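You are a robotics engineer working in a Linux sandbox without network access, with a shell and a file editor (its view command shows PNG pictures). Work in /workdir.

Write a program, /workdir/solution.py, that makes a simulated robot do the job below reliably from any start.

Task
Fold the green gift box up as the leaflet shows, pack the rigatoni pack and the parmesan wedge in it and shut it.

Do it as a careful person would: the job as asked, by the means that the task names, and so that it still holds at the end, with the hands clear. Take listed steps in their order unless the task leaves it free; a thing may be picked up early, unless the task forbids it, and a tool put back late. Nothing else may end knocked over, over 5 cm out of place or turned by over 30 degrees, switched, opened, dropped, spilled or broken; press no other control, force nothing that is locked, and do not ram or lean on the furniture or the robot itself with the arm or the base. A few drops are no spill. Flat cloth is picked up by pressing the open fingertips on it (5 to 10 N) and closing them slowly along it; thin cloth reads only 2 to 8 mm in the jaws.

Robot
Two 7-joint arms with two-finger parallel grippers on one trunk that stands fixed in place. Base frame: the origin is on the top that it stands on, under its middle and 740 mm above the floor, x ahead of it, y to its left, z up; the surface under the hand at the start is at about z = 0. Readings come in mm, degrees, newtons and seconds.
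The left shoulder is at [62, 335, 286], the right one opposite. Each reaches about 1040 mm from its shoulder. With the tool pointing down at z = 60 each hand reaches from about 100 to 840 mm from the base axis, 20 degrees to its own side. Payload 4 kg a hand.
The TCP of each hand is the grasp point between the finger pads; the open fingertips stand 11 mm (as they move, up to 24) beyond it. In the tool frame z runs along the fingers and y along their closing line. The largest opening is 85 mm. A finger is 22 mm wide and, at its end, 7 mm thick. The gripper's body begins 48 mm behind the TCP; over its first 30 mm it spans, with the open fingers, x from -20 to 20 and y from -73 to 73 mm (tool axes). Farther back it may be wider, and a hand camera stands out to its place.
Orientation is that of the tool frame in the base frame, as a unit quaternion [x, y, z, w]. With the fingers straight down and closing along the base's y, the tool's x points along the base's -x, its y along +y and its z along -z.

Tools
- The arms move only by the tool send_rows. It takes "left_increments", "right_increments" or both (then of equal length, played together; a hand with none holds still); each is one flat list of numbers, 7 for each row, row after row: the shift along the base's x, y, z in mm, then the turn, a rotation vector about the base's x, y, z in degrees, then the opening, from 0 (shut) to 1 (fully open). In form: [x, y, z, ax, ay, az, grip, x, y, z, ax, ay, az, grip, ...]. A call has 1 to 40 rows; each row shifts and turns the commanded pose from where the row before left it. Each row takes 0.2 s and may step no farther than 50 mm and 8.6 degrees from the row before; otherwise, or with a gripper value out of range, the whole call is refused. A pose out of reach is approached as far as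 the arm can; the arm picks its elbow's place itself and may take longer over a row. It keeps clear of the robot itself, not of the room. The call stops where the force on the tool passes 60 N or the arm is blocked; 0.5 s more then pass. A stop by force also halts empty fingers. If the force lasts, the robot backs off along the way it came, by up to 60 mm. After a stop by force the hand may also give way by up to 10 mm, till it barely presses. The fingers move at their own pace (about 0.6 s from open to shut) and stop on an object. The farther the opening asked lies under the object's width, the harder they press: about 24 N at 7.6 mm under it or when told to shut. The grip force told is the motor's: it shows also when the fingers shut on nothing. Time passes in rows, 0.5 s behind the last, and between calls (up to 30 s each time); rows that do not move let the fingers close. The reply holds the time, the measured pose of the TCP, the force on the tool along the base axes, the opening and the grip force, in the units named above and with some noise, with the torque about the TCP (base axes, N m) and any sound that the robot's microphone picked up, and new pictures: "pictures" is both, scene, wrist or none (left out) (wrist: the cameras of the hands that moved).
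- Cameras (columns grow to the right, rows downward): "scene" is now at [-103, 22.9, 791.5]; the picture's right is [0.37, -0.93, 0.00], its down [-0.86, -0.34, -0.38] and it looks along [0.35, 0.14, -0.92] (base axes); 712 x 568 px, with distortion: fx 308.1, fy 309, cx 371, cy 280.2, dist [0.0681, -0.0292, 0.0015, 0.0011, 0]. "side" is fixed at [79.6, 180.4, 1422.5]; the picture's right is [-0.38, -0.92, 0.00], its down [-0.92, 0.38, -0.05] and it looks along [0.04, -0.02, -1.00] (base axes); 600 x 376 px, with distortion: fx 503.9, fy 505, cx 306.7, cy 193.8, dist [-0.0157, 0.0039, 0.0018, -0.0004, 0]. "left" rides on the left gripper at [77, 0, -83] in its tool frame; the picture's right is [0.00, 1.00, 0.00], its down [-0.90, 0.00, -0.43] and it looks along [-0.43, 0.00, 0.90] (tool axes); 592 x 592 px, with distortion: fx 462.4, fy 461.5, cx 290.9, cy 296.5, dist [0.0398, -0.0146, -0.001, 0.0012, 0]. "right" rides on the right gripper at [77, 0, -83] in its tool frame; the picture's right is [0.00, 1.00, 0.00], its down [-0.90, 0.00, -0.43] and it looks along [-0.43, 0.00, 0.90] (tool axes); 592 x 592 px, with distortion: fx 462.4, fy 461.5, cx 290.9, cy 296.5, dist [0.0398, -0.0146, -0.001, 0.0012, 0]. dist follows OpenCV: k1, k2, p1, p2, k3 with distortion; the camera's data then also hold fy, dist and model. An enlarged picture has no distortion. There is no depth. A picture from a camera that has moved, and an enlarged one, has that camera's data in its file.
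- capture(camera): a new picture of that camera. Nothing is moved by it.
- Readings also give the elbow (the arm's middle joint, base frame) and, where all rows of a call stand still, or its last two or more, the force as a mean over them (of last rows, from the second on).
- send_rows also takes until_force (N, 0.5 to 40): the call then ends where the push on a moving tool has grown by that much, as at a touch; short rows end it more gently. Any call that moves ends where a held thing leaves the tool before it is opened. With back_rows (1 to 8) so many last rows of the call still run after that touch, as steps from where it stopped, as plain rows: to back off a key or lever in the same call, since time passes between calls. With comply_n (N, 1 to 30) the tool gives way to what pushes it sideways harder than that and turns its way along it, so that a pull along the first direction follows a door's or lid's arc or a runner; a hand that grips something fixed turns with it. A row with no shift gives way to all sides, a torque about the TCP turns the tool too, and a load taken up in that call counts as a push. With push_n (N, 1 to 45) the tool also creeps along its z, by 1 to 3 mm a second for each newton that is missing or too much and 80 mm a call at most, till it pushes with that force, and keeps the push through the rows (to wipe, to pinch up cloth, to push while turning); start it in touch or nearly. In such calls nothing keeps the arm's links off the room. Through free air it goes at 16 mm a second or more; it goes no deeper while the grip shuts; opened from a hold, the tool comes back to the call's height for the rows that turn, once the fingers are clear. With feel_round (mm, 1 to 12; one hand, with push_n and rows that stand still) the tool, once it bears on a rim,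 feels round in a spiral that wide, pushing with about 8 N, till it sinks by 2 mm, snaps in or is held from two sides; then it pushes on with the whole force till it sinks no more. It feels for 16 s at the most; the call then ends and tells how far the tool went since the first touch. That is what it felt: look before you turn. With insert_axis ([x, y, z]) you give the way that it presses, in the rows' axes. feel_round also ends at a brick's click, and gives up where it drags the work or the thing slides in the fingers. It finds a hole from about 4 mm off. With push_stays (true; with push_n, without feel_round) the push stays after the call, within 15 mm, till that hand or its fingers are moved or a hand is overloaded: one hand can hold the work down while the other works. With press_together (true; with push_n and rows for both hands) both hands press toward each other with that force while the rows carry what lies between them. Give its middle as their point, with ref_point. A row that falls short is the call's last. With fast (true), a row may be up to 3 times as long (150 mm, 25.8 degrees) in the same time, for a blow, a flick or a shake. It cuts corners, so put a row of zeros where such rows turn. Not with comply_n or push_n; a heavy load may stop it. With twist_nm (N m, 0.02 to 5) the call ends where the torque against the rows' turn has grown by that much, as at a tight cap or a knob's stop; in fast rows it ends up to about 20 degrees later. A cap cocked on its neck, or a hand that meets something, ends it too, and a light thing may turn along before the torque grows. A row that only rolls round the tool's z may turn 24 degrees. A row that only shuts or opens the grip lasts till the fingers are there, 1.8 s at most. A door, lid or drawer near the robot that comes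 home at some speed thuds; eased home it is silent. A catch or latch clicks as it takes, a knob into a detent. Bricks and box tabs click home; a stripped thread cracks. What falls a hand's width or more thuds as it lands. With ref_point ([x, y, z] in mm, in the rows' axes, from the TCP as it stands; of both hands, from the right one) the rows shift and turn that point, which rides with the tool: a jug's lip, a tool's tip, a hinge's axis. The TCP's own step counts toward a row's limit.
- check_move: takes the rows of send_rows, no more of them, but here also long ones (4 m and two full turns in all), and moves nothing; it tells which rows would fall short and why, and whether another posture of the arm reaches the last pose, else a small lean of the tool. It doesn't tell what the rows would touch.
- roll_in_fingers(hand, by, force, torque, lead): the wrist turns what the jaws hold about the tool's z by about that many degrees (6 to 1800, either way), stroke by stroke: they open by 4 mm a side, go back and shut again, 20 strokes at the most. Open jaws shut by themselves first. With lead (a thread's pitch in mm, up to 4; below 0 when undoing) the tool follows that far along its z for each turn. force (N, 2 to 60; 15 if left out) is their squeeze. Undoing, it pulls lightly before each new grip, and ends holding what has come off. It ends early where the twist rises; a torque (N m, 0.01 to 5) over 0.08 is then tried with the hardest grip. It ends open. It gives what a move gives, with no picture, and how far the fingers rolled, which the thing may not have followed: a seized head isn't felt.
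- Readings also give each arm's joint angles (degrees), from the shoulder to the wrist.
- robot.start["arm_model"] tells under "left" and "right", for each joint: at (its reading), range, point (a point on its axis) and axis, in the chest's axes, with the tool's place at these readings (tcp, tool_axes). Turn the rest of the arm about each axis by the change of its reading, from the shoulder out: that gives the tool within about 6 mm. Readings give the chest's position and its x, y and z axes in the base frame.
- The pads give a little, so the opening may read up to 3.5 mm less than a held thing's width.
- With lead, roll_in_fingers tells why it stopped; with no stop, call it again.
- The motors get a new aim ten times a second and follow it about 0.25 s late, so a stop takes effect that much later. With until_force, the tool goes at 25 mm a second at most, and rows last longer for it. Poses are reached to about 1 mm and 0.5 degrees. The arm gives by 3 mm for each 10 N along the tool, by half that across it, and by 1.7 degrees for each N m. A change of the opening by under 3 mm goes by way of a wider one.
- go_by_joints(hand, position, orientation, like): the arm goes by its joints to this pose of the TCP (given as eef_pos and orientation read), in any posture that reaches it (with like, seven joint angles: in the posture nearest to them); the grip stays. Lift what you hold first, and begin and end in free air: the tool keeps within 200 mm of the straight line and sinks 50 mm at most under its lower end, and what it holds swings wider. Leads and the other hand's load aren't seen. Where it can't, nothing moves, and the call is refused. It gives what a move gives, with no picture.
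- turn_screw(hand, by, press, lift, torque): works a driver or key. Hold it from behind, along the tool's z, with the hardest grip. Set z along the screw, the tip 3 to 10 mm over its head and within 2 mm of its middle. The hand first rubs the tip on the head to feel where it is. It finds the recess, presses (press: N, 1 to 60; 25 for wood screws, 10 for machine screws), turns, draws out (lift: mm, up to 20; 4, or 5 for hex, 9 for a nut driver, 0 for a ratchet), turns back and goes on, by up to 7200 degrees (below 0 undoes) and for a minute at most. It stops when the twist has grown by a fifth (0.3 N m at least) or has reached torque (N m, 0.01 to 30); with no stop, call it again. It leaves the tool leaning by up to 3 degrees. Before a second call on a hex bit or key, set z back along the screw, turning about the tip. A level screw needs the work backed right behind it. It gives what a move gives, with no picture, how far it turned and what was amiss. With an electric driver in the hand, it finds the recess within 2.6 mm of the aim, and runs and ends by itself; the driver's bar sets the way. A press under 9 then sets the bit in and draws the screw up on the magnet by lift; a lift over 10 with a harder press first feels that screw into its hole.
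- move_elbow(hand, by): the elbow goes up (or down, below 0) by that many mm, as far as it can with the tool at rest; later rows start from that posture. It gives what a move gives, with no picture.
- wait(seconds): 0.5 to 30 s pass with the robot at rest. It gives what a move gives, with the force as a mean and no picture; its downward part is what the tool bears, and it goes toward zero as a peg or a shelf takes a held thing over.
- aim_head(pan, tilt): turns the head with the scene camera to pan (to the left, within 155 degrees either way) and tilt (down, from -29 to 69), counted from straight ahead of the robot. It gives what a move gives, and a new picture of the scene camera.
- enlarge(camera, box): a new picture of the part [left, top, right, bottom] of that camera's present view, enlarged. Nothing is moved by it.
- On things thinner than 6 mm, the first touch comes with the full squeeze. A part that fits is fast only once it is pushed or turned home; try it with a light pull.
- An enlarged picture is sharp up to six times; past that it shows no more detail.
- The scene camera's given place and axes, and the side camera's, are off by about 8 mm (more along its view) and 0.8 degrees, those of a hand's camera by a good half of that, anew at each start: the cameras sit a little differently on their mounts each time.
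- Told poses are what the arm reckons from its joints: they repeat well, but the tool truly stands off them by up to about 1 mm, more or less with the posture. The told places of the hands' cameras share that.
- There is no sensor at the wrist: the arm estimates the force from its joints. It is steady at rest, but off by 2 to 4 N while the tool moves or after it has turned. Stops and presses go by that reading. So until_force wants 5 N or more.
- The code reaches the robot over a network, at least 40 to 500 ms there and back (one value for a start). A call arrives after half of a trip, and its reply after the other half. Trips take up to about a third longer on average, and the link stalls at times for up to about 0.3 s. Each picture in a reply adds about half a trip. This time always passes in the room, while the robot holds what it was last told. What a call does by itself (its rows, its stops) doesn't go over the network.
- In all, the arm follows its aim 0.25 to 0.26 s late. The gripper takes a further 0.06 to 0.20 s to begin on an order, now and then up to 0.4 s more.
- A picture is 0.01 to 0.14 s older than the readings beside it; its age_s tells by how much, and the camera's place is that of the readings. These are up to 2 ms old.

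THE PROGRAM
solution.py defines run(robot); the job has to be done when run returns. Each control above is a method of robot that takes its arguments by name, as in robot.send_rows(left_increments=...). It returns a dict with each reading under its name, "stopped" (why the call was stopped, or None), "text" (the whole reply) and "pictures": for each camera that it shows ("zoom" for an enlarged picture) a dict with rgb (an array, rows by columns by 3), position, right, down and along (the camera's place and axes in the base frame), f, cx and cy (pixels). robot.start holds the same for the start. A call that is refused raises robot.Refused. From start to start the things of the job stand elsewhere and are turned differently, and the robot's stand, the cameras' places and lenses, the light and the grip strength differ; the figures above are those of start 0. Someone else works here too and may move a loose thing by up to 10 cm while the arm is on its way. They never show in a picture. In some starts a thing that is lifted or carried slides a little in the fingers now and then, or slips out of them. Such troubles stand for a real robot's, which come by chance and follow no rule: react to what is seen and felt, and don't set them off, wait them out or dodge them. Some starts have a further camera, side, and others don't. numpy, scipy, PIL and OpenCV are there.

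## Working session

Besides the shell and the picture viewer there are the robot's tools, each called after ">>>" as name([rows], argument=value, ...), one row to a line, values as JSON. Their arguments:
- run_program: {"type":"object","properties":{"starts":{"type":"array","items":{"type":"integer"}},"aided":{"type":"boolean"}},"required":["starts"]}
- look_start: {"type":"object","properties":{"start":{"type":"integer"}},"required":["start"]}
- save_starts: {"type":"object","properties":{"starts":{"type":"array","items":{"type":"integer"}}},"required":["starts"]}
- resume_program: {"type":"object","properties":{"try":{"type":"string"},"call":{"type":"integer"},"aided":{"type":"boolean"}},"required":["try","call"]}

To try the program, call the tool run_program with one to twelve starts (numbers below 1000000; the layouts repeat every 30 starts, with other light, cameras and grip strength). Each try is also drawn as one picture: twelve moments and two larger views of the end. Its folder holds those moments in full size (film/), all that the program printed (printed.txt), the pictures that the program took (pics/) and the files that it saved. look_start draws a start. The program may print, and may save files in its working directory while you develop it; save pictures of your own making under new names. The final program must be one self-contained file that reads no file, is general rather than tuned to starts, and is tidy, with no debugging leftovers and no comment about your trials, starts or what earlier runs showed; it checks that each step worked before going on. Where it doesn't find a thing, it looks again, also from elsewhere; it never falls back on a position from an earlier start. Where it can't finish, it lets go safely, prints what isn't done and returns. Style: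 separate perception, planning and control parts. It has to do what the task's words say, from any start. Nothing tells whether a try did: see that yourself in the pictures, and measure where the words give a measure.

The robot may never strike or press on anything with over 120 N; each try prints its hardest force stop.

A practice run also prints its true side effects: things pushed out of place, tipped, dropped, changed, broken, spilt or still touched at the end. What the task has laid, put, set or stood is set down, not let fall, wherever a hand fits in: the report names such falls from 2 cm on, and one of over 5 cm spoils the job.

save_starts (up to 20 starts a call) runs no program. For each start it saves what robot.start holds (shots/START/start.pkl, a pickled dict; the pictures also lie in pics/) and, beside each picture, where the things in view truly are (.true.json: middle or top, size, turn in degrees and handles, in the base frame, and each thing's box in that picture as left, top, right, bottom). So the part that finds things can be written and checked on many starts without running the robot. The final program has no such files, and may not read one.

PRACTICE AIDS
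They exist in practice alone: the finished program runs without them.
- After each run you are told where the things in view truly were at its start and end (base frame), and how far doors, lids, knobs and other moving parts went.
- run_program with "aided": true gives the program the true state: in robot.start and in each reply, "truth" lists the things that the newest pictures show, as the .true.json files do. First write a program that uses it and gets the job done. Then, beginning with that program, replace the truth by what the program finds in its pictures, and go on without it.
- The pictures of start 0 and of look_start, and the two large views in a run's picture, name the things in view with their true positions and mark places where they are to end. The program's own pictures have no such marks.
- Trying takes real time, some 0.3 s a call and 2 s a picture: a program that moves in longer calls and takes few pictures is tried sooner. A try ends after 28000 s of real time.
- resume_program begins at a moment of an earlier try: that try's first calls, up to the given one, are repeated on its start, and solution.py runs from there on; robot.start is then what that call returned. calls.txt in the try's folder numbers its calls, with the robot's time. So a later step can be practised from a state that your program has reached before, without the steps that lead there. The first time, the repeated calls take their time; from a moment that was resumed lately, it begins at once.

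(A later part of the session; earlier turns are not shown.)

```bash
cd /workdir; ls; tail -5 runs/029_start4/calls.txt
```

```text
dev
pics
runs
shots
solution.py
src
start0
71 206.1 s send_rows
72 207.2 s send_rows
73 210.6 s send_rows
74 213.8 s send_rows
75 213.9 s enlarge
```

```bash
cd /workdir; cat src/head.py src/control.py src/model.py
```

```text
"""Folds the green gift box as its leaflet shows, packs the rigatoni and the parmesan and shuts it."""
import re

import cv2
import numpy as np
from scipy.spatial.transform import Rotation


def wrapped(degrees):
    return (degrees + 180.0) % 360.0 - 180.0


def sind(degrees):
    return np.sin(np.radians(degrees))


def cosd(degrees):
    return np.cos(np.radians(degrees))
# ---------------------------------------------------------------------------------------------
# Control: hand poses, rows, touch
# ---------------------------------------------------------------------------------------------
# A hand pose is the vector [x, y, z, lean_x, lean_y, facing, gap]: the middle between the ends of
# the fingers, the degrees by which the wrist leans toward +x and +y, the heading of the hand's
# camera (counted on without wrapping, so that the wrist never turns through its stop) and the
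# opening in mm.
LEFT, RIGHT = 1, -1
HAND = {LEFT: "left", RIGHT: "right"}
FULL_GAP = 85.0
HALF_PAD = 11.0
HOME_JOINTS = [26.0, -1.0, 0.0, 124.0, 0.0, 57.0, -116.0]


class Trouble(Exception):
    """A step that did not work out."""


def shoulder(side):
    return np.array([62.0, side * 335.0, 286.0])


def finger_reach(gap):
    """How far the ends of the fingers stand beyond the TCP."""
    return np.sqrt(57.15 ** 2 - (gap / 2 - 5.3) ** 2) - 33.2


def tool_axes(pose):
    lean = Rotation.from_rotvec([-pose[4], pose[3], 0.0], degrees=True)
    return (lean * Rotation.from_euler("z", pose[5], degrees=True)).as_matrix() @ np.diag([1.0, -1.0, -1.0])


def tcp_of(pose):
    return pose[:3] - tool_axes(pose)[:, 2] * finger_reach(pose[6])


def hand_pose(x, y, z, lean_x=0.0, lean_y=0.0, facing=0.0, gap=0.0):
    return np.array([x, y, z, lean_x, lean_y, facing, gap], float)


def shifted(pose, x=0.0, y=0.0, z=0.0):
    return pose + hand_pose(x, y, z)


def at_height(pose, z):
    return shifted(pose, z=z - pose[2])


def with_gap(pose, gap):
    return np.append(pose[:6], gap)


def withdrawn(pose, by):
    """The pose drawn back along the fingers."""
    return shifted(pose, *(-by * tool_axes(pose)[:, 2]))


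def home_pose(side):
    return hand_pose(290.0, side * 215.0, 215.0, facing=side * 90.0, gap=FULL_GAP)


class Hands:
    """Moves both hands along lists of poses and keeps track of what they were last told."""

    def __init__(self, robot):
        self.robot = robot
        self.reply = robot.start
        self.aim = {side: self.measured(side, self._facing_by_joints(side)) for side in HAND}

    def _facing_by_joints(self, side):
        x, y = self.read(side, "eef_pos")[:2] - shoulder(side)[:2]
        return np.degrees(np.arctan2(y, x)) - side * self.read(side, "joint angles")[6]

    def read(self, side, name):
        return np.array(self.reply[f"{HAND[side]}_{name}"], float)

    def force(self, side):
        return self.read(side, "contact_force")

    def width(self, side):
        return float(self.read(side, "grip_width"))

    def give(self, side):
        """How far the fingers stand off their aim, which tells what pushes on them."""
        return (self.measured(side) - self.aim[side])[:3]

    def measured(self, side, facing_near=None):
        axes = Rotation.from_quat(self.read(side, "orientation")).as_matrix()
        gap = float(np.clip(self.read(side, "grip_width"), 0.0, FULL_GAP))
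        back = -axes[:, 2]
        lean = back[:2] / max(np.hypot(*back[:2]), 1e-9) * np.degrees(np.arccos(np.clip(back[2], -1, 1)))
        camera = Rotation.from_rotvec([lean[1], -lean[0], 0.0], degrees=True).apply(axes[:, 0])
        near = self.aim[side][5] if facing_near is None else facing_near
        facing = near + wrapped(np.degrees(np.arctan2(camera[1], camera[0])) - near)
        return hand_pose(*(self.read(side, "eef_pos") + axes[:, 2] * finger_reach(gap)), *lean, facing, gap)

    def move(self, paths, step=45.0, turn=8.0, carrying=False, **options):
        """Plays the paths {side: pose or list of poses} together, pose by pose."""
        todo = self._subdivided(paths, step, turn)
        while len(next(iter(todo.values()))):
            rows = {f"{HAND[side]}_increments": self._rows([self.aim[side], *line[:40]]) for side, line in todo.items()}
            self.reply = self.robot.send_rows(**rows, **options)
            notes = [line for line in self.reply["text"].splitlines() if "out of reach" in line]
            stop = self.reply["stopped"] or (notes[0] if notes else None)
            for side, line in todo.items():
                last = line[:40][-1]
                self.aim[side] = with_gap(self.measured(side), last[6]) if stop else last
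            if not stop:
                todo = {side: line[40:] for side, line in todo.items()}
            elif "left the tool" in stop and not carrying:
                row = int(re.search(r"row (\d+)", stop).group(1))
                todo = self._subdivided({side: line[row - 1:] for side, line in todo.items()}, step, turn)
            else:
                raise Trouble(stop)

    def _subdivided(self, paths, step, turn):
        """The paths from the present aim on, with one pose for each row."""
        paths = {side: np.atleast_2d(path) for side, path in paths.items()}
        lines = {side: [self.aim[side]] for side in paths}
        for i in range(max(len(path) for path in paths.values())):
            legs = {side: (lines[side][-1], path[min(i, len(path) - 1)]) for side, path in paths.items()}
            count = max(self._rows_needed(a, b, step, turn) for a, b in legs.values())
            for side, (a, b) in legs.items():
                lines[side] += [a + (b - a) * k / count for k in range(1, count + 1)]
        return {side: line[1:] for side, line in lines.items()}

    @staticmethod
    def _rows_needed(a, b, step, turn):
        angle = np.hypot(*(b - a)[3:5]) + abs(b[5] - a[5])
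        way = np.linalg.norm((b - a)[:3]) + 0.42 * np.hypot(*(b - a)[3:5]) + 0.2 * abs(b[6] - a[6])
        return max(1, int(np.ceil(way / step - 1e-6)), int(np.ceil(angle / turn - 1e-6)))

    @staticmethod
    def _rows(poses):
        rows = []
        for a, b in zip(poses, poses[1:]):
            turn = Rotation.from_matrix(tool_axes(b) @ tool_axes(a).T).as_rotvec(degrees=True)
            rows += [*(tcp_of(b) - tcp_of(a)), *turn, np.clip(b[6] / FULL_GAP, 0.0, 1.0)]
        return [round(float(value), 4) for value in rows]

    def wait(self, seconds):
        self.reply = self.robot.wait(seconds=float(seconds))

    def take_home_posture(self, side):
        """Goes to the home pose by the joints, with the elbow up and the wrist unwound."""
        pose = with_gap(home_pose(side), self.aim[side][6])
        self.reply = self.robot.go_by_joints(
            hand=HAND[side], position=tcp_of(pose).tolist(),
            orientation=Rotation.from_matrix(tool_axes(pose)).as_quat().tolist(), like=HOME_JOINTS)
        self.aim[side] = pose


# ---------------------------------------------------------------------------------------------
# The box: panels, creases and where they stand
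# ---------------------------------------------------------------------------------------------
# Box frame: the origin lies under the middle of the floor, u points to the lid, v to the left.
CARD = 3.0
HALF_DEPTH, HALF_WIDTH = 54.2, 88.2
WALL, LID, TUCK = 63.0, 104.6, 56.0
LID_HINGE = HALF_DEPTH + WALL
TUCK_HINGE = LID_HINGE + LID
EAR_HINGE, EAR = 85.0, 49.5
WING_HINGE, WING = 77.0, 55.0
STRIP = 6.8
INNER_HINGE = HALF_WIDTH + WALL + STRIP
STRIP_MIDDLE = INNER_HINGE - STRIP / 2
INNER = 63.0


def _creases():
    """{panel: (parent, a point on its crease, the way the flat panel points from there)}"""
    creases = {"front": ("floor", (-HALF_DEPTH, 0.0), (-1.0, 0.0)),
               "back": ("floor", (HALF_DEPTH, 0.0), (1.0, 0.0)),
               "lid": ("back", (LID_HINGE, 0.0), (1.0, 0.0)),
               "tuck": ("lid", (TUCK_HINGE, 0.0), (1.0, 0.0))}
    for side, name in HAND.items():
        for panel, parent, v in (("front ear", "front", EAR_HINGE), ("back ear", "back", EAR_HINGE),
                                 ("wing", "lid", WING_HINGE), ("outer", "floor", HALF_WIDTH),
                                 ("strip", f"{name} outer", HALF_WIDTH + WALL),
                                 ("inner", f"{name} strip", INNER_HINGE)):
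            creases[f"{name} {panel}"] = (parent, (0.0, side * v), (0.0, float(side)))
    return creases


def _outlines():
    """{panel: corners of the flat panel}"""
    def both_sides(half):
        return half + [(u, -v) for u, v in reversed(half)]

    end = TUCK_HINGE + TUCK
    outlines = {"floor": both_sides([(-HALF_DEPTH, HALF_WIDTH), (HALF_DEPTH, HALF_WIDTH)]),
                "front": both_sides([(-LID_HINGE, EAR_HINGE), (-HALF_DEPTH, EAR_HINGE)]),
                "back": both_sides([(HALF_DEPTH, EAR_HINGE), (LID_HINGE, EAR_HINGE)]),
                "lid": both_sides([(LID_HINGE, WING_HINGE), (TUCK_HINGE, WING_HINGE)]),
                "tuck": both_sides([(TUCK_HINGE, 73.0)] + [(end - 17 + 17 * sind(a), 56 + 17 * cosd(a))
                                                          for a in (0, 30, 60, 90)])}
    ear = [(58.8, EAR_HINGE), (62.2, 134.5), (101.2, 134.5), (116.2, 109.0), (118.2, EAR_HINGE)]
    halves = {"back ear": ear, "front ear": [(-u, v) for u, v in ear],
              "wing": [(120.5, WING_HINGE), (122.0, 85.0), (126.0, 95.0), (132.5, 104.0), (141.5, 114.0),
                       (152.5, 123.0), (166.5, 132.0), (199.0, 132.0), (218.0, WING_HINGE)],
              "outer": [(-57.0, HALF_WIDTH), (-57.0, HALF_WIDTH + WALL), (57.0, HALF_WIDTH + WALL), (57.0, HALF_WIDTH)],
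              "strip": [(-57.0, HALF_WIDTH + WALL), (-57.0, INNER_HINGE), (57.0, INNER_HINGE), (57.0, HALF_WIDTH + WALL)],
              "inner": [(-53.0, INNER_HINGE), (-50.0, INNER_HINGE + INNER), (50.0, INNER_HINGE + INNER),
                        (53.0, INNER_HINGE)]}
    for side, name in HAND.items():
        outlines.update({f"{name} {panel}": [(u, side * v) for u, v in half] for panel, half in halves.items()})
    return {panel: np.array(corners) for panel, corners in outlines.items()}


CREASES = _creases()
OUTLINES = _outlines()


class Box:
    """Where the box stands and how far each crease is folded, in degrees."""

    def __init__(self, x, y, yaw, folds=None):
        self.x, self.y, self.yaw = float(x), float(y), float(yaw)
        self.folds = {panel: 0.0 for panel in CREASES} | (folds or {})

    def moved_to(self, x, y, yaw):
        return Box(x, y, yaw, self.folds)

    def folded(self, folds):
        return Box(self.x, self.y, self.yaw, self.folds | folds)

    def frames(self):
        """{panel: 4 x 4 matrix from the flat blank's coordinates to the base frame}"""
        floor = np.eye(4)
        floor[:3, :3] = Rotation.from_euler("z", self.yaw, degrees=True).as_matrix()
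        floor[:2, 3] = self.x, self.y
        frames = {"floor": floor}
        for panel, (parent, point, way) in CREASES.items():
            turn = np.eye(4)
            turn[:3, :3] = cv2.Rodrigues(np.array([way[1], -way[0], 0.0]) * np.radians(self.folds[panel]))[0]
            pivot = np.array([*point, CARD / 2])
            turn[:3, 3] = pivot - turn[:3, :3] @ pivot
            frames[panel] = frames[parent] @ turn
        return frames

    def spot(self, panel, u, v, z=CARD / 2):
        """Where a point of the flat blank is now, in the box frame."""
        return (self.moved_to(0.0, 0.0, 0.0).frames()[panel] @ [u, v, z, 1.0])[:3]

    def local(self, point):
        """A point of the base frame in the box frame."""
        x, y = point[0] - self.x, point[1] - self.y
        return np.array([x * cosd(self.yaw) + y * sind(self.yaw), y * cosd(self.yaw) - x * sind(self.yaw), point[2]])

    def pose(self, u, v, z, lean_u=0.0, lean_v=0.0, facing=0.0, gap=0.0):
        """A hand pose given in the box frame."""
        turn = np.array([[cosd(self.yaw), -sind(self.yaw)], [sind(self.yaw), cosd(self.yaw)]])
        return hand_pose(*(turn @ [u, v] + [self.x, self.y]), z, *(turn @ [lean_u, lean_v]), facing + self.yaw, gap)
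```

```bash
cd /workdir; cat src/plan.py src/steps.py; cat dev/truth.py; cat dev/mk.sh; sed -n '/^def run/,$p' solution.py
```

```text
# ---------------------------------------------------------------------------------------------
# Planning: hand poses and paths
# ---------------------------------------------------------------------------------------------
def on_flap(radius, angle):
    """(out, up) from its crease of a point on the underside of a flap folded by `angle`."""
    return np.array([radius * cosd(angle) + CARD / 2 * sind(angle),
                     radius * sind(angle) + CARD / 2 * (1 - cosd(angle))])


def lifting_arc(length, angles, squeeze):
    """(out, up) of fingers that press `squeeze` mm into a flap's edge and raise it."""
    return [on_flap(length, a) - squeeze * np.array([cosd(a), sind(a) / 2]) for a in angles]


def flap_pose(box, flap, side, out, up, aside=0.0):
    """The sides of both fingers toward the edge of a flap, `out` from its crease.
    As `aside` goes to 1 the fingers draw together on their own side, to leave room for the other hand."""
    if flap == "inner":
        return box.pose(0.0, side * (STRIP_MIDDLE + out + HALF_PAD), up, lean_v=side * 1.0, facing=side * -90.0, gap=10.0)
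    _, (hinge, _), (way, _) = CREASES[flap]
    return box.pose(hinge + way * (out + HALF_PAD), side * 44.0 * aside, up, lean_u=way * 1.5, lean_v=side * 4.0 * aside,
                    facing=side * -180.0, gap=FULL_GAP - 70.0 * aside)


def ear_pose(box, wall, side, angle, z=14.0, radius=34.0):
    """Shut fingers against the outer face of an ear folded by `angle`; wall is 1 at the back, -1 in front."""
    along, outward = np.array([-wall * sind(angle), cosd(angle)]), np.array([wall * cosd(angle), sind(angle)])
    u, v = [wall * HALF_DEPTH, EAR_HINGE] + radius * along + (CARD / 2 + np.abs(outward) @ [HALF_PAD, 6.5]) * outward
    if wall > 0:
        lean_u, lean_v = np.interp(angle, [60, 160], [0, -12]), np.interp(angle, [30, 90, 150], [45, 22, 3])
        facing = np.interp(angle, [0, 90], [-160, -180])
    else:
        lean_u, lean_v, facing = np.interp(angle, [90, 160], [0, 4]), np.interp(angle, [20, 90, 150], [0, 12, 3]), -180.0
    return box.pose(u, side * v, z, lean_u, side * lean_v, side * facing)


def straddle_pose(box, side, v, z, lean, gap, outer):
    """Fingers across a side wall, with the end of the outer or the inner pad at (v, z)."""
    half = (-1 if outer else 1) * gap / 2
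    return box.pose(0.0, side * (v + half * cosd(lean)), z - half * sind(lean), 8.0, side * lean, side * -178.0, gap)


def lid_pose(box, side, back, lid, lean=0.0, depth=-9.5, gap=0.0, du=0.0):
    """The fingers `depth` below the tuck flap's crease, with the back wall and the lid folded by these angles."""
    u = HALF_DEPTH + WALL * cosd(back) + LID * cosd(back + lid) - depth * sind(lean)
    z = CARD / 2 + WALL * sind(back) + LID * sind(back + lid) - depth * cosd(lean)
    return box.pose(u + du, side * 25.0, z, lean_u=lean, facing=side * -90.0, gap=gap)


# ---------------------------------------------------------------------------------------------
# The steps of the job
# ---------------------------------------------------------------------------------------------
def press_down(hands, side, pose, via=(), depth=4.0):
    """Sets shut fingers on the card at `pose` and leaves them pressing."""
    hands.move({side: [*via, at_height(pose, 16.0)]})
    hands.move({side: at_height(pose, -depth)}, step=7)


def pushed_out(hands, side, box, flap):
    """How far the edge of a flap holds the fingers off their aim."""
    outward = flap_pose(box, flap, side, 1.0, 0.0) - flap_pose(box, flap, side, 0.0, 0.0)
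    return float(hands.give(side) @ outward[:3])


def feel_edge(hands, side, box, flap, length):
    """Finds the table and the edge of a flat flap by touch: (height of the table, length of the flap)."""
    hands.move({side: [flap_pose(box, flap, side, length + 8, up) for up in (5.0, -1.5)]}, step=7)
    table = hands.measured(side)[2] - 0.2
    for out in length - np.array([4.0, 7.0, 10.0]):
        hands.move({side: [at_height(hands.aim[side], table), flap_pose(box, flap, side, out, table)]}, step=4)
        if pushed_out(hands, side, box, flap) > 2.2:  # dry
            return table, out + pushed_out(hands, side, box, flap)
    raise Trouble(f"the edge of the {flap} was not felt")


def lift_edge(hands, side, box, flap, length, angle, squeezes):
    """Lifts a flat flap by friction on its edge, so far that it stays off the table when let go."""
    for squeeze in squeezes:
        table, felt = feel_edge(hands, side, box, flap, length)
        arc = [flap_pose(box, flap, side, out, up + table)
               for out, up in lifting_arc(felt, np.linspace(0, angle, 11), squeeze)]
        hands.move({side: arc[:-2]}, step=8)
        held = pushed_out(hands, side, box, flap) > 1.3
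        show(hands, f'{flap} table {table:.1f} felt {felt:.1f} held {held}', [side])  # dev
        if held:
            hands.move({side: arc[-2:]}, step=8)
        hands.move({side: flap_pose(box, flap, side, felt + 6, hands.aim[side][2])}, step=12)
        if held:  # dry
            return felt
    raise Trouble(f"the {flap} slipped off the fingers")


def raise_flap(hands, side, box, flap, length):
    """Lifts the front wall or the tuck flap off the table, then gets behind it and stands it up."""
    felt = lift_edge(hands, side, box, flap, length, 40.0, (6.5, 8.0, 5.5, 9.0, 7.0))
    hands.move({side: flap_pose(box, flap, side, felt + 6, 2.0)}, step=12)
    show(hands, 'let go', [side])  # dev
    angles = range(12, 93, 8)
    hands.move({side: [flap_pose(box, flap, side, out, up - np.interp(a, [50, 90], [9, 16]), np.interp(a, [55, 90], [0, 1]))
                       for a, (out, up) in zip(angles, lifting_arc(felt, angles, 2.5))]}, step=9)
    show(hands, 'again', [side])  # dev


def stand_up_tuck(hands, box, side):
    """Raises the tuck flap and leaves it pinched by `side`, as a handle for the whole blank."""
    other = -side
    hold = box.pose(160.0, other * 32.0, 0.0, lean_v=other * 21.0, facing=other * 90.0)
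    press_down(hands, other, hold, via=[at_height(hold, max(60.0, hands.aim[other][2]))], depth=8.0)
    show(hands, 'hold', [other])  # dev
    above = flap_pose(box, "tuck", side, TUCK + 8, 120.0)
    hands.move({side: [box.pose(TUCK_HINGE + 40, side * 130.0, 200.0, facing=side * -150.0, gap=FULL_GAP), above,
                       at_height(above, 10.0)]})
    raise_flap(hands, side, box, "tuck", TUCK)
    hands.move({side: [flap_pose(box, "tuck", side, *on_flap(40.0, a), aside=1.0) for a in (100, 112)]}, step=8)
    hands.move({side: [flap_pose(box, "tuck", side, *point, aside=1.0) for point in ((10.0, 45.0), (25.0, 75.0))]}, step=15)
    show(hands, 'tuck up', [side])  # dev
    hands.move({side: [lid_pose(box, side, 0, 0, depth=-75.0, gap=70.0, du=20.0),
                       lid_pose(box, side, 0, 0, depth=-28.0, gap=70.0, du=15.0)]})
    hands.move({side: [lid_pose(box, side, 0, 0, depth=-28.0, gap=20.0), lid_pose(box, side, 0, 0, gap=16.0),
                       *[lid_pose(box, side, 0, 0)] * 3]}, step=8)
    show(hands, 'pinched')  # dev
    if not 1.0 < hands.width(side) < 7.0:
        raise Trouble("the tuck flap is not between the fingers")
    hands.move({other: [withdrawn(hands.aim[other], 30.0), hand_pose(215.0, other * 105.0, 50.0, facing=other * 60.0)]})


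def fold_back(hands, box, side):
    """With the tuck flap pinched: creases the back wall well past upright and brings it back."""
    other = -side
    hold = box.pose(35.0, other * 185.0, 0.0, lean_u=6.0, facing=other * 60.0)
    press_down(hands, other, hold, via=[at_height(hold, 45.0)], depth=5.0)
    hands.move({side: [lid_pose(box, side, *angles)
                       for angles in ((5, 8), (20, 16), (42, 20), (64, 26), (64, 26, 28), (64, 26))]}, step=20)
    show(hands, 'up', [side])  # dev
    hands.move({side: [lid_pose(box, side, 64, 26, gap=56.0, du=-26.0)]}, step=6)  # dev
    show(hands, 'open', [side])  # dev
    hands.move({side: [lid_pose(box, side, 64, 26, depth=11.0, gap=56.0, du=-26.0)]}, step=6)  # dev
    show(hands, 'down', [side])  # dev
    hands.move({side: [lid_pose(box, side, 64, 26, depth=11.0, gap=14.0, du=-5.0),
                       *[lid_pose(box, side, 64, 26, depth=11.0)] * 3]}, step=6)
    show(hands, 'deep', [side])  # dev
    if not 1.0 < hands.width(side) < 8.0:
        raise Trouble("the lid is not between the fingers")
    for leg in ([(78, 8, 8), (90, -5, 12), (105, -20, 10)], [(122, -32, 2), (136, -40, -5)], [(150, -48, -10)], [(158, -52, -13)]):
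        hands.move({side: [lid_pose(box, side, *angles, depth=11.0) for angles in leg]}, step=10)
        show(hands, str(leg[-1]), [side])  # dev
    hands.wait(15)
    show(hands, 'held', [side])  # dev
    hands.move({side: [lid_pose(box, side, *angles, depth=11.0)
                       for angles in ((140, -44, -6), (120, -32, 2), (104, -22, 8), (90, -12, 12))]}, step=10)
    hands.move({other: [at_height(hands.aim[other], 40.0), home_pose(other)]})


def carry_by_lid(hands, goal, side):
    there = lid_pose(goal, side, 90, -12, 12, depth=11.0)
    hands.move({side: [shifted(hands.aim[side], z=4.0), shifted(there, z=4.0), there]}, step=12)
    show(hands, 'carried', [side])  # dev
    hands.move({side: [with_gap(there, 60.0)] * 2 + [withdrawn(with_gap(there, 60.0), 80.0)]})


def fold_front(hands, box, side):
    """Raises the front wall and creases it well past upright."""
    other = -side
    above = flap_pose(box, "front", side, WALL + 8, 200.0)
    hands.move({side: [box.pose(-40.0, side * 30.0, 265.0, facing=side * -120.0, gap=FULL_GAP), above,
                       at_height(above, 10.0)]})
    hold = box.pose(22.0, other * 30.0, 0.0, lean_u=-3.0, lean_v=other * 25.0, facing=side * 168.0)
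    press_down(hands, other, hold, depth=11.0,
               via=[box.pose(20.0, other * 200.0, 170.0, facing=side * 150.0), withdrawn(hold, 110.0)])
    show(hands, 'hold', [other], q=True)  # dev
    raise_flap(hands, side, box, "front", WALL - 1)
    for leg in ((100, 115, 130), (140,), (148,), (156,)):
        hands.move({side: [flap_pose(box, "front", side, *on_flap(48.0, a), aside=1.0) for a in leg]}, step=7)
        show(hands, str(leg[-1]), [side])  # dev
    hands.wait(15)
    show(hands, 'held', [side])  # dev
    hands.move({side: [*(flap_pose(box, "front", side, *on_flap(48.0, a), aside=1.0) for a in (135, 115, 95, 75)),
                       flap_pose(box, "front", side, 16.0, 90.0, aside=1.0)]}, step=12)
    hands.move({other: withdrawn(hands.aim[other], 100.0)})


def shift_by_front(hands, box, goal, side):
    """Pinches the front wall, slides the box to `goal` and leaves the fingers pressing on its floor."""
    def pinch(at, z, gap):
        return at.pose(-HALF_DEPTH, side * 42.0, z, lean_v=side * 10.0, facing=side * 90.0, gap=gap)

    hands.move({side: [pinch(box, 110.0, 50.0), pinch(box, 42.0, 50.0)]})
    hands.move({side: [pinch(box, 42.0, 0.0)] * 4})
    if not 1.0 < hands.width(side) < 7.0:
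        raise Trouble("the front wall is not between the fingers")
    hands.move({side: [pinch(box, 43.0, 0.0), pinch(goal, 43.0, 0.0), pinch(goal, 42.0, 0.0)]}, step=12)
    hands.move({side: [*[pinch(goal, 42.0, 30.0)] * 2, pinch(goal, 80.0, 30.0)]})
    hold = goal.pose(-3.0, side * 42.0, 0.0, lean_v=side * 10.0, facing=side * 90.0)
    press_down(hands, side, hold, via=[at_height(hold, 80.0)], depth=8.0)


def fold_ears(hands, box, side):
    """Creases both ears of one side almost flat against their walls, so that they stay across the box."""
    for wall in (-1, 1):
        start = ear_pose(box, wall, side, -32.0)
        outside = shifted(start, y=side * 25.0 * (wall > 0))
        hands.move({side: [at_height(outside, 90.0), outside, start]})
        hands.move({side: [ear_pose(box, wall, side, a) for a in range(-16, 177, 16)]}, step=12)
        show(hands, 'ear', [side], q=True)  # dev
        hands.wait(3)
        hands.move({side: [ear_pose(box, wall, side, a) for a in (150, 120, 90, 62)]}, step=15)
        hands.move({side: withdrawn(hands.aim[side], 85.0)})
        show(hands, 'ear free', [side])  # dev


def roll_side(hands, box, side):
    """Raises a side wall, rolls its inner wall over the ears and presses the tabs home."""
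    length = INNER + STRIP / 2
    above = flap_pose(box, "inner", side, length + 8, 90.0)
    hands.move({side: [above, at_height(above, 10.0)]})
    lift_edge(hands, side, box, "inner", length, 75.0, (4.5, 6.0, 3.5, 7.0, 5.0))
    show(hands, 'I free', [side], q=True)  # dev
    hands.move({side: [straddle_pose(box, side, 240.0, 70.0, 0.0, 0.0, False), straddle_pose(box, side, 240.0, 12.0, 0.0, 0.0, False)]})
    for leg in ([(228, 12, 0, 0), (200, 34, 0, 0)], [(166, 65, 8, 20), (136, 82, 18, 40)], [(92, 87, 30, 50)], [(56, 77, 32, 46)]):
        hands.move({side: [straddle_pose(box, side, *p, False) for p in leg]}, step=12)
        show(hands, str(leg[-1]), [side])  # dev
    for leg in ([(45, 25, 49)], [(35, 15, 43)], [(27, 6, 30)], [(24, 0, 14), (24, 0, 0), (24, 0, 0), (24, 0, 0)]):
        hands.move({side: [straddle_pose(box, side, HALF_WIDTH + CARD / 2 - 4.0 * (p[2] == 0), *p, True) for p in leg]}, step=6)
        show(hands, str(leg[-1]), [side])  # dev
    hands.move({side: [*[with_gap(hands.aim[side], 40.0)] * 2, at_height(with_gap(hands.aim[side], 40.0), 100.0)]})




# ---- dev only
np.set_printoptions(precision=1, suppress=True, linewidth=200)
TN = {"front wall": "front", "back wall": "back", "lid": "lid", "tuck flap": "tuck"}
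for _n in ("left", "right"):
    TN.update({f"{_n} front ear": f"{_n} front ear", f"{_n} back ear": f"{_n} back ear", f"{_n} lid wing": f"{_n} wing",
               f"{_n} outer wall": f"{_n} outer", f"{_n} wall top": f"{_n} strip", f"{_n} inner wall": f"{_n} inner"})
SHORT = {"front": "F", "back": "B", "lid": "L", "tuck": "T"}
for _n in ("left", "right"):
    SHORT.update({f"{_n} front ear": _n[0] + "Ef", f"{_n} back ear": _n[0] + "Eb", f"{_n} wing": _n[0] + "W",
                  f"{_n} outer": _n[0] + "O", f"{_n} strip": _n[0] + "S", f"{_n} inner": _n[0] + "I"})
PIV = {"front": (-HALF_DEPTH, 0), "back": (HALF_DEPTH, 0), "lid": (LID_HINGE, 0), "tuck": (TUCK_HINGE, 0)}
for _s, _n in HAND.items():
    PIV.update({f"{_n} outer": (0, _s * HALF_WIDTH), f"{_n} strip": (0, _s * (HALF_WIDTH + WALL)), f"{_n} inner": (0, _s * INNER_HINGE)})
KNOWN = {}


def true_things(reply):
    return {t["name"]: t for t in reply.get("truth", [])}


def true_box(reply):
    T = true_things(reply)
    folds = {TN[k[15:]]: t["now"] for k, t in T.items() if k[15:] in TN}
    KNOWN.update(folds)
    b = T["green gift box"]
    box = Box(b["centre"][0], b["centre"][1], wrapped(b["yaw"] + 90), dict(KNOWN))
    P = [((0, 0), b["centre"][:2])]
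    for k, t in T.items():
        n = TN.get(k[15:])
        if n in PIV: P.append((box.spot(n, *PIV[n])[:2], t["pivot"][:2]))
    a, w = np.array([p[0] for p in P], float), np.array([p[1] for p in P], float)
    if len(P) >= 4:
        a0, w0 = a - a.mean(0), w - w.mean(0)
        yaw = np.degrees(np.arctan2((a0[:, 0] * w0[:, 1] - a0[:, 1] * w0[:, 0]).sum(), (a0 * w0).sum()))
        c = w.mean(0) - np.array([[cosd(yaw), -sind(yaw)], [sind(yaw), cosd(yaw)]]) @ a.mean(0)
        box = box.moved_to(*c, yaw)
    box.tilt = b["tilt"]
    return box


def show(h, tag="", sides=(LEFT, RIGHT), q=False):
    o = f"{tag} t={h.reply['time']:.0f}"
    for s in sides:
        o += f" |{HAND[s][0]} e={(h.measured(s) - h.aim[s])[:3]} F={h.force(s).round().astype(int)} w={h.read(s, 'grip_width')}"
        if q: o += f" q={h.read(s, 'joint angles').round().astype(int)}"
    if "green gift box" in true_things(h.reply):
        b = true_box(h.reply)
        o += f" | {b.x:.1f},{b.y:.1f},{b.yaw:.1f},t{b.tilt} " + " ".join(f"{SHORT[k]}{v:.0f}" for k, v in b.folds.items() if abs(v) >= 1)
    ex = [l for l in h.reply["text"].split("\n") if l and not l.startswith(("time", "left_", "right_", "chest", "head pan", "left joints allow", "right joints allow"))]
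    print(o, *([ex] if ex else []))


def snap(h, half=130, at=None):
    p = h.robot.capture(camera="scene")["pictures"]["scene"] if not hasattr(h, "scene") else h.scene
    b = true_box(h.reply) if at is None else None
    d = np.array([b.x + 20, b.y, 50] if at is None else at) - p["position"]
    u, v = p["cx"] + p["f"] * (d @ p["right"]) / (d @ p["along"]), p["cy"] + p["f"] * (d @ p["down"]) / (d @ p["along"])
    return h.robot.enlarge(camera="scene", box=[float(u - half), float(v - half * .8), float(u + half), float(v + half * .8)])


def head(h, pan=0, tilt=64):
    h.reply = h.robot.aim_head(pan=pan, tilt=tilt)
    h.scene = h.reply["pictures"]["scene"]


FOOT = 424.5
EXPECT = [Box(136, -31, 0), None]
DRY = None


def expect(box, touch=None):
    EXPECT[:] = box, touch
#!/bin/bash
cd /workdir; cat src/head.py src/control.py src/model.py src/plan.py src/steps.py dev/truth.py - > solution.py; python3 -c "import ast;ast.parse(open('solution.py').read())"
def run(robot):
    h = Hands(robot)
    head(h)
    S = LEFT
    folds = {'back': 86, 'lid': -21, 'tuck': 4, 'front': 88, 'left back ear': -19, 'right back ear': -19, 'left front ear': -13, 'right front ear': -13}
    expect(Box(min(300, FOOT - 85), S * 55, 0, folds), ['floor', 'front'])
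    box = true_box(h.reply)
    if DRY: h.move({S: hand_pose(250, 200, 215, facing=-90)}); show(h, 'setup')
    goal = box.moved_to(min(300, FOOT - 105), -S * 60, 0)
    h.move({-S: hand_pose(290, -S * 150, 200, facing=-S * 90)})
    expect(box, None)
    shift_by_front(h, box, goal, -S); expect(goal, ['floor', 'ear', 'inner', 'outer', 'strip']); show(h, 'shifted', q=True)
    box = true_box(h.reply)
    fold_ears(h, box, S)
    roll_side(h, box, S); show(h, 'side done'); snap(h)
```

>>> resume_program(try="029_start4", call=74, aided=true)

```text
start 4: the program crashed; ended at 238 s after 10 calls; force stops 0; side effects: gift box is still touched; gift box left front ear is still touched; picture: runs/030_start4/film.png
truly, at the start (base frame, mm): green gift box middle [136.0, -31.0, 2.0], turned -90.0 degrees; rigatoni pack middle [317.0, 268.0, 10.0], turned -164.0 degrees; green gift box inside top [140.0, -31.0, 3.0], turned -90.0 degrees; parmesan wedge middle [370.0, -218.0, 9.0], turned 100.0 degrees; leaflet middle [521.0, 35.0, 133.0], turned -88.0 degrees; green gift box left lid wing middle [306.0, 70.0, 2.0], turned to 0.0 degrees (shut 90.0, open 0.0); green gift box tuck flap middle [386.0, -30.0, 2.0], turned to -0.0 degrees (shut 90.0, open 0.0); green gift box left back ear middle [220.0, 78.0, 2.0], turned to 0.0 degrees (shut 90.0, open 0.0); green gift box right lid wing middle [306.0, -131.0, 2.0], turned to 0.0 degrees (shut 90.0, open 0.0); green gift box lid middle [306.0, -30.0, 2.0], turned to -0.0 degrees (shut 90.0, open 0.0); green gift box back wall middle [222.0, -31.0, 2.0], turned to -0.0 degrees (shut 90.0, open 0.0); green gift box left inner wall middle [136.0, 158.0, 2.0], turned to 0.0 degrees (shut 90.0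, open 0.0); green gift box left wall top middle [136.0, 124.0, 2.0], turned to 0.0 degrees (shut 90.0, open 0.0); green gift box right back ear middle [221.0, -139.0, 2.0], turned to 0.0 degrees (shut 90.0, open 0.0); green gift box left outer wall middle [136.0, 89.0, 2.0], turned to -0.0 degrees (shut 90.0, open 0.0)
truly, at the end (base frame, mm): green gift box middle [319.0, -76.0, 2.0], turned -104.0 degrees; rigatoni pack middle [347.0, 345.0, 10.0], turned -180.0 degrees; green gift box inside top [323.0, -77.0, 3.0], turned -104.0 degrees; parmesan wedge middle [345.0, -346.0, 9.0], turned 180.0 degrees; green gift box left front ear middle [296.0, 42.0, 32.0], turned to 3.5 degrees (shut 90.0, open 0.0); green gift box front wall middle [268.0, -63.0, 33.0], turned to 92.1 degrees (shut 90.0, open 0.0); green gift box back wall middle [378.0, -91.0, 33.0], turned to 78.6 degrees (shut 90.0, open 0.0); green gift box left outer wall middle [349.0, 40.0, 2.0], turned to 0.4 degrees (shut 90.0, open 0.0); green gift box right outer wall middle [290.0, -192.0, 2.0], turned to 0.3 degrees (shut 90.0, open 0.0); green gift box right front ear middle [236.0, -167.0, 32.0], turned to -13.2 degrees (shut 90.0, open 0.0); green gift box left wall top middle [357.0, 74.0, 2.0], turned to 1.0 degrees (shut 90.0, open 0.0); green gift box right back ear middle [358.0, -197.0, 30.0], turned to -19.1 degrees (shut 90.0, open 0.0); green gift box left inner wall middle [365.0, 107.0, 3.0], turned to -0.0 degrees (shut 90.0, open 0.0); green gift box right wall top middle [281.0, -226.0, 2.0], turned to 0.6 degrees (shut 90.0, open 0.0); green gift box lid middle [412.0, -99.0, 107.0], turned to -22.1 degrees (shut 90.0, open 0.0); green gift box left back ear middle [411.0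, 12.0, 30.0], turned to -19.0 degrees (shut 90.0, open 0.0)
truly, parts that move: green gift box left lid wing turns from 90 (shut) to 0 (open) degrees: 0 at the start, 0 to 0.5 on the way, 0.5 at the end; green gift box tuck flap turns from 90 (shut) to 0 (open) degrees: -0 at the start, -0 to 4.1 on the way, 4.1 at the end; green gift box left back ear turns from 90 (shut) to 0 (open) degrees: 0 at the start, -19.2 to 0 on the way, -19 at the end; green gift box right lid wing turns from 90 (shut) to 0 (open) degrees: 0 at the start, 0 to 0.6 on the way, 0.5 at the end; green gift box lid turns from 90 (shut) to 0 (open) degrees: -0 at the start, -22.1 to -0 on the way, -22.1 at the end; green gift box back wall turns from 90 (shut) to 0 (open) degrees: -0 at the start, -0 to 86.7 on the way, 78.6 at the end; green gift box left inner wall turns from 90 (shut) to 0 (open) degrees: 0 at the start, 0 to 0 on the way, -0 at the end; green gift box left wall top turns from 90 (shut) to 0 (open) degrees: 0 at the start, 0 to 1 on the way, 1 at the end
shifted t=231 |l e=[-0.1  0.   0.1] F=[-2 -4  0] w=0.0 q=[-30  -8 -55 124  -8  61  69] |r e=[ 0.7  1.5 12.5] F=[-5  0 34] w=0.0 q=[  24   34  -15  135    3    6 -129] | 300.2,-61.0,0.3,t0 F88 B80 L-22 T4 lEf-13 lEb-19 rEf-13 rEb-19
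Traceback (most recent call last):
  File "solution.py", line 586, in run
    fold_ears(h, box, S)
    ~~~~~~~~~^^^^^^^^^^^
  File "solution.py", line 474, in fold_ears
    hands.move({side: [ear_pose(box, wall, side, a) for a in range(-16, 177, 16)]}, step=12)
    ~~~~~~~~~~^^^^^^^^^^^^^^^^^^^^^^^^^^^^^^^^^^^^^^^^^^^^^^^^^^^^^^^^^^^^^^^^^^^^^^^^^^^^^^
  File "solution.py", line 132, in move
    raise Trouble(stop)
<run_path>.Trouble: stopped in row 15 (left hand): the arm was blocked; the commanded pose is now the measured one
```

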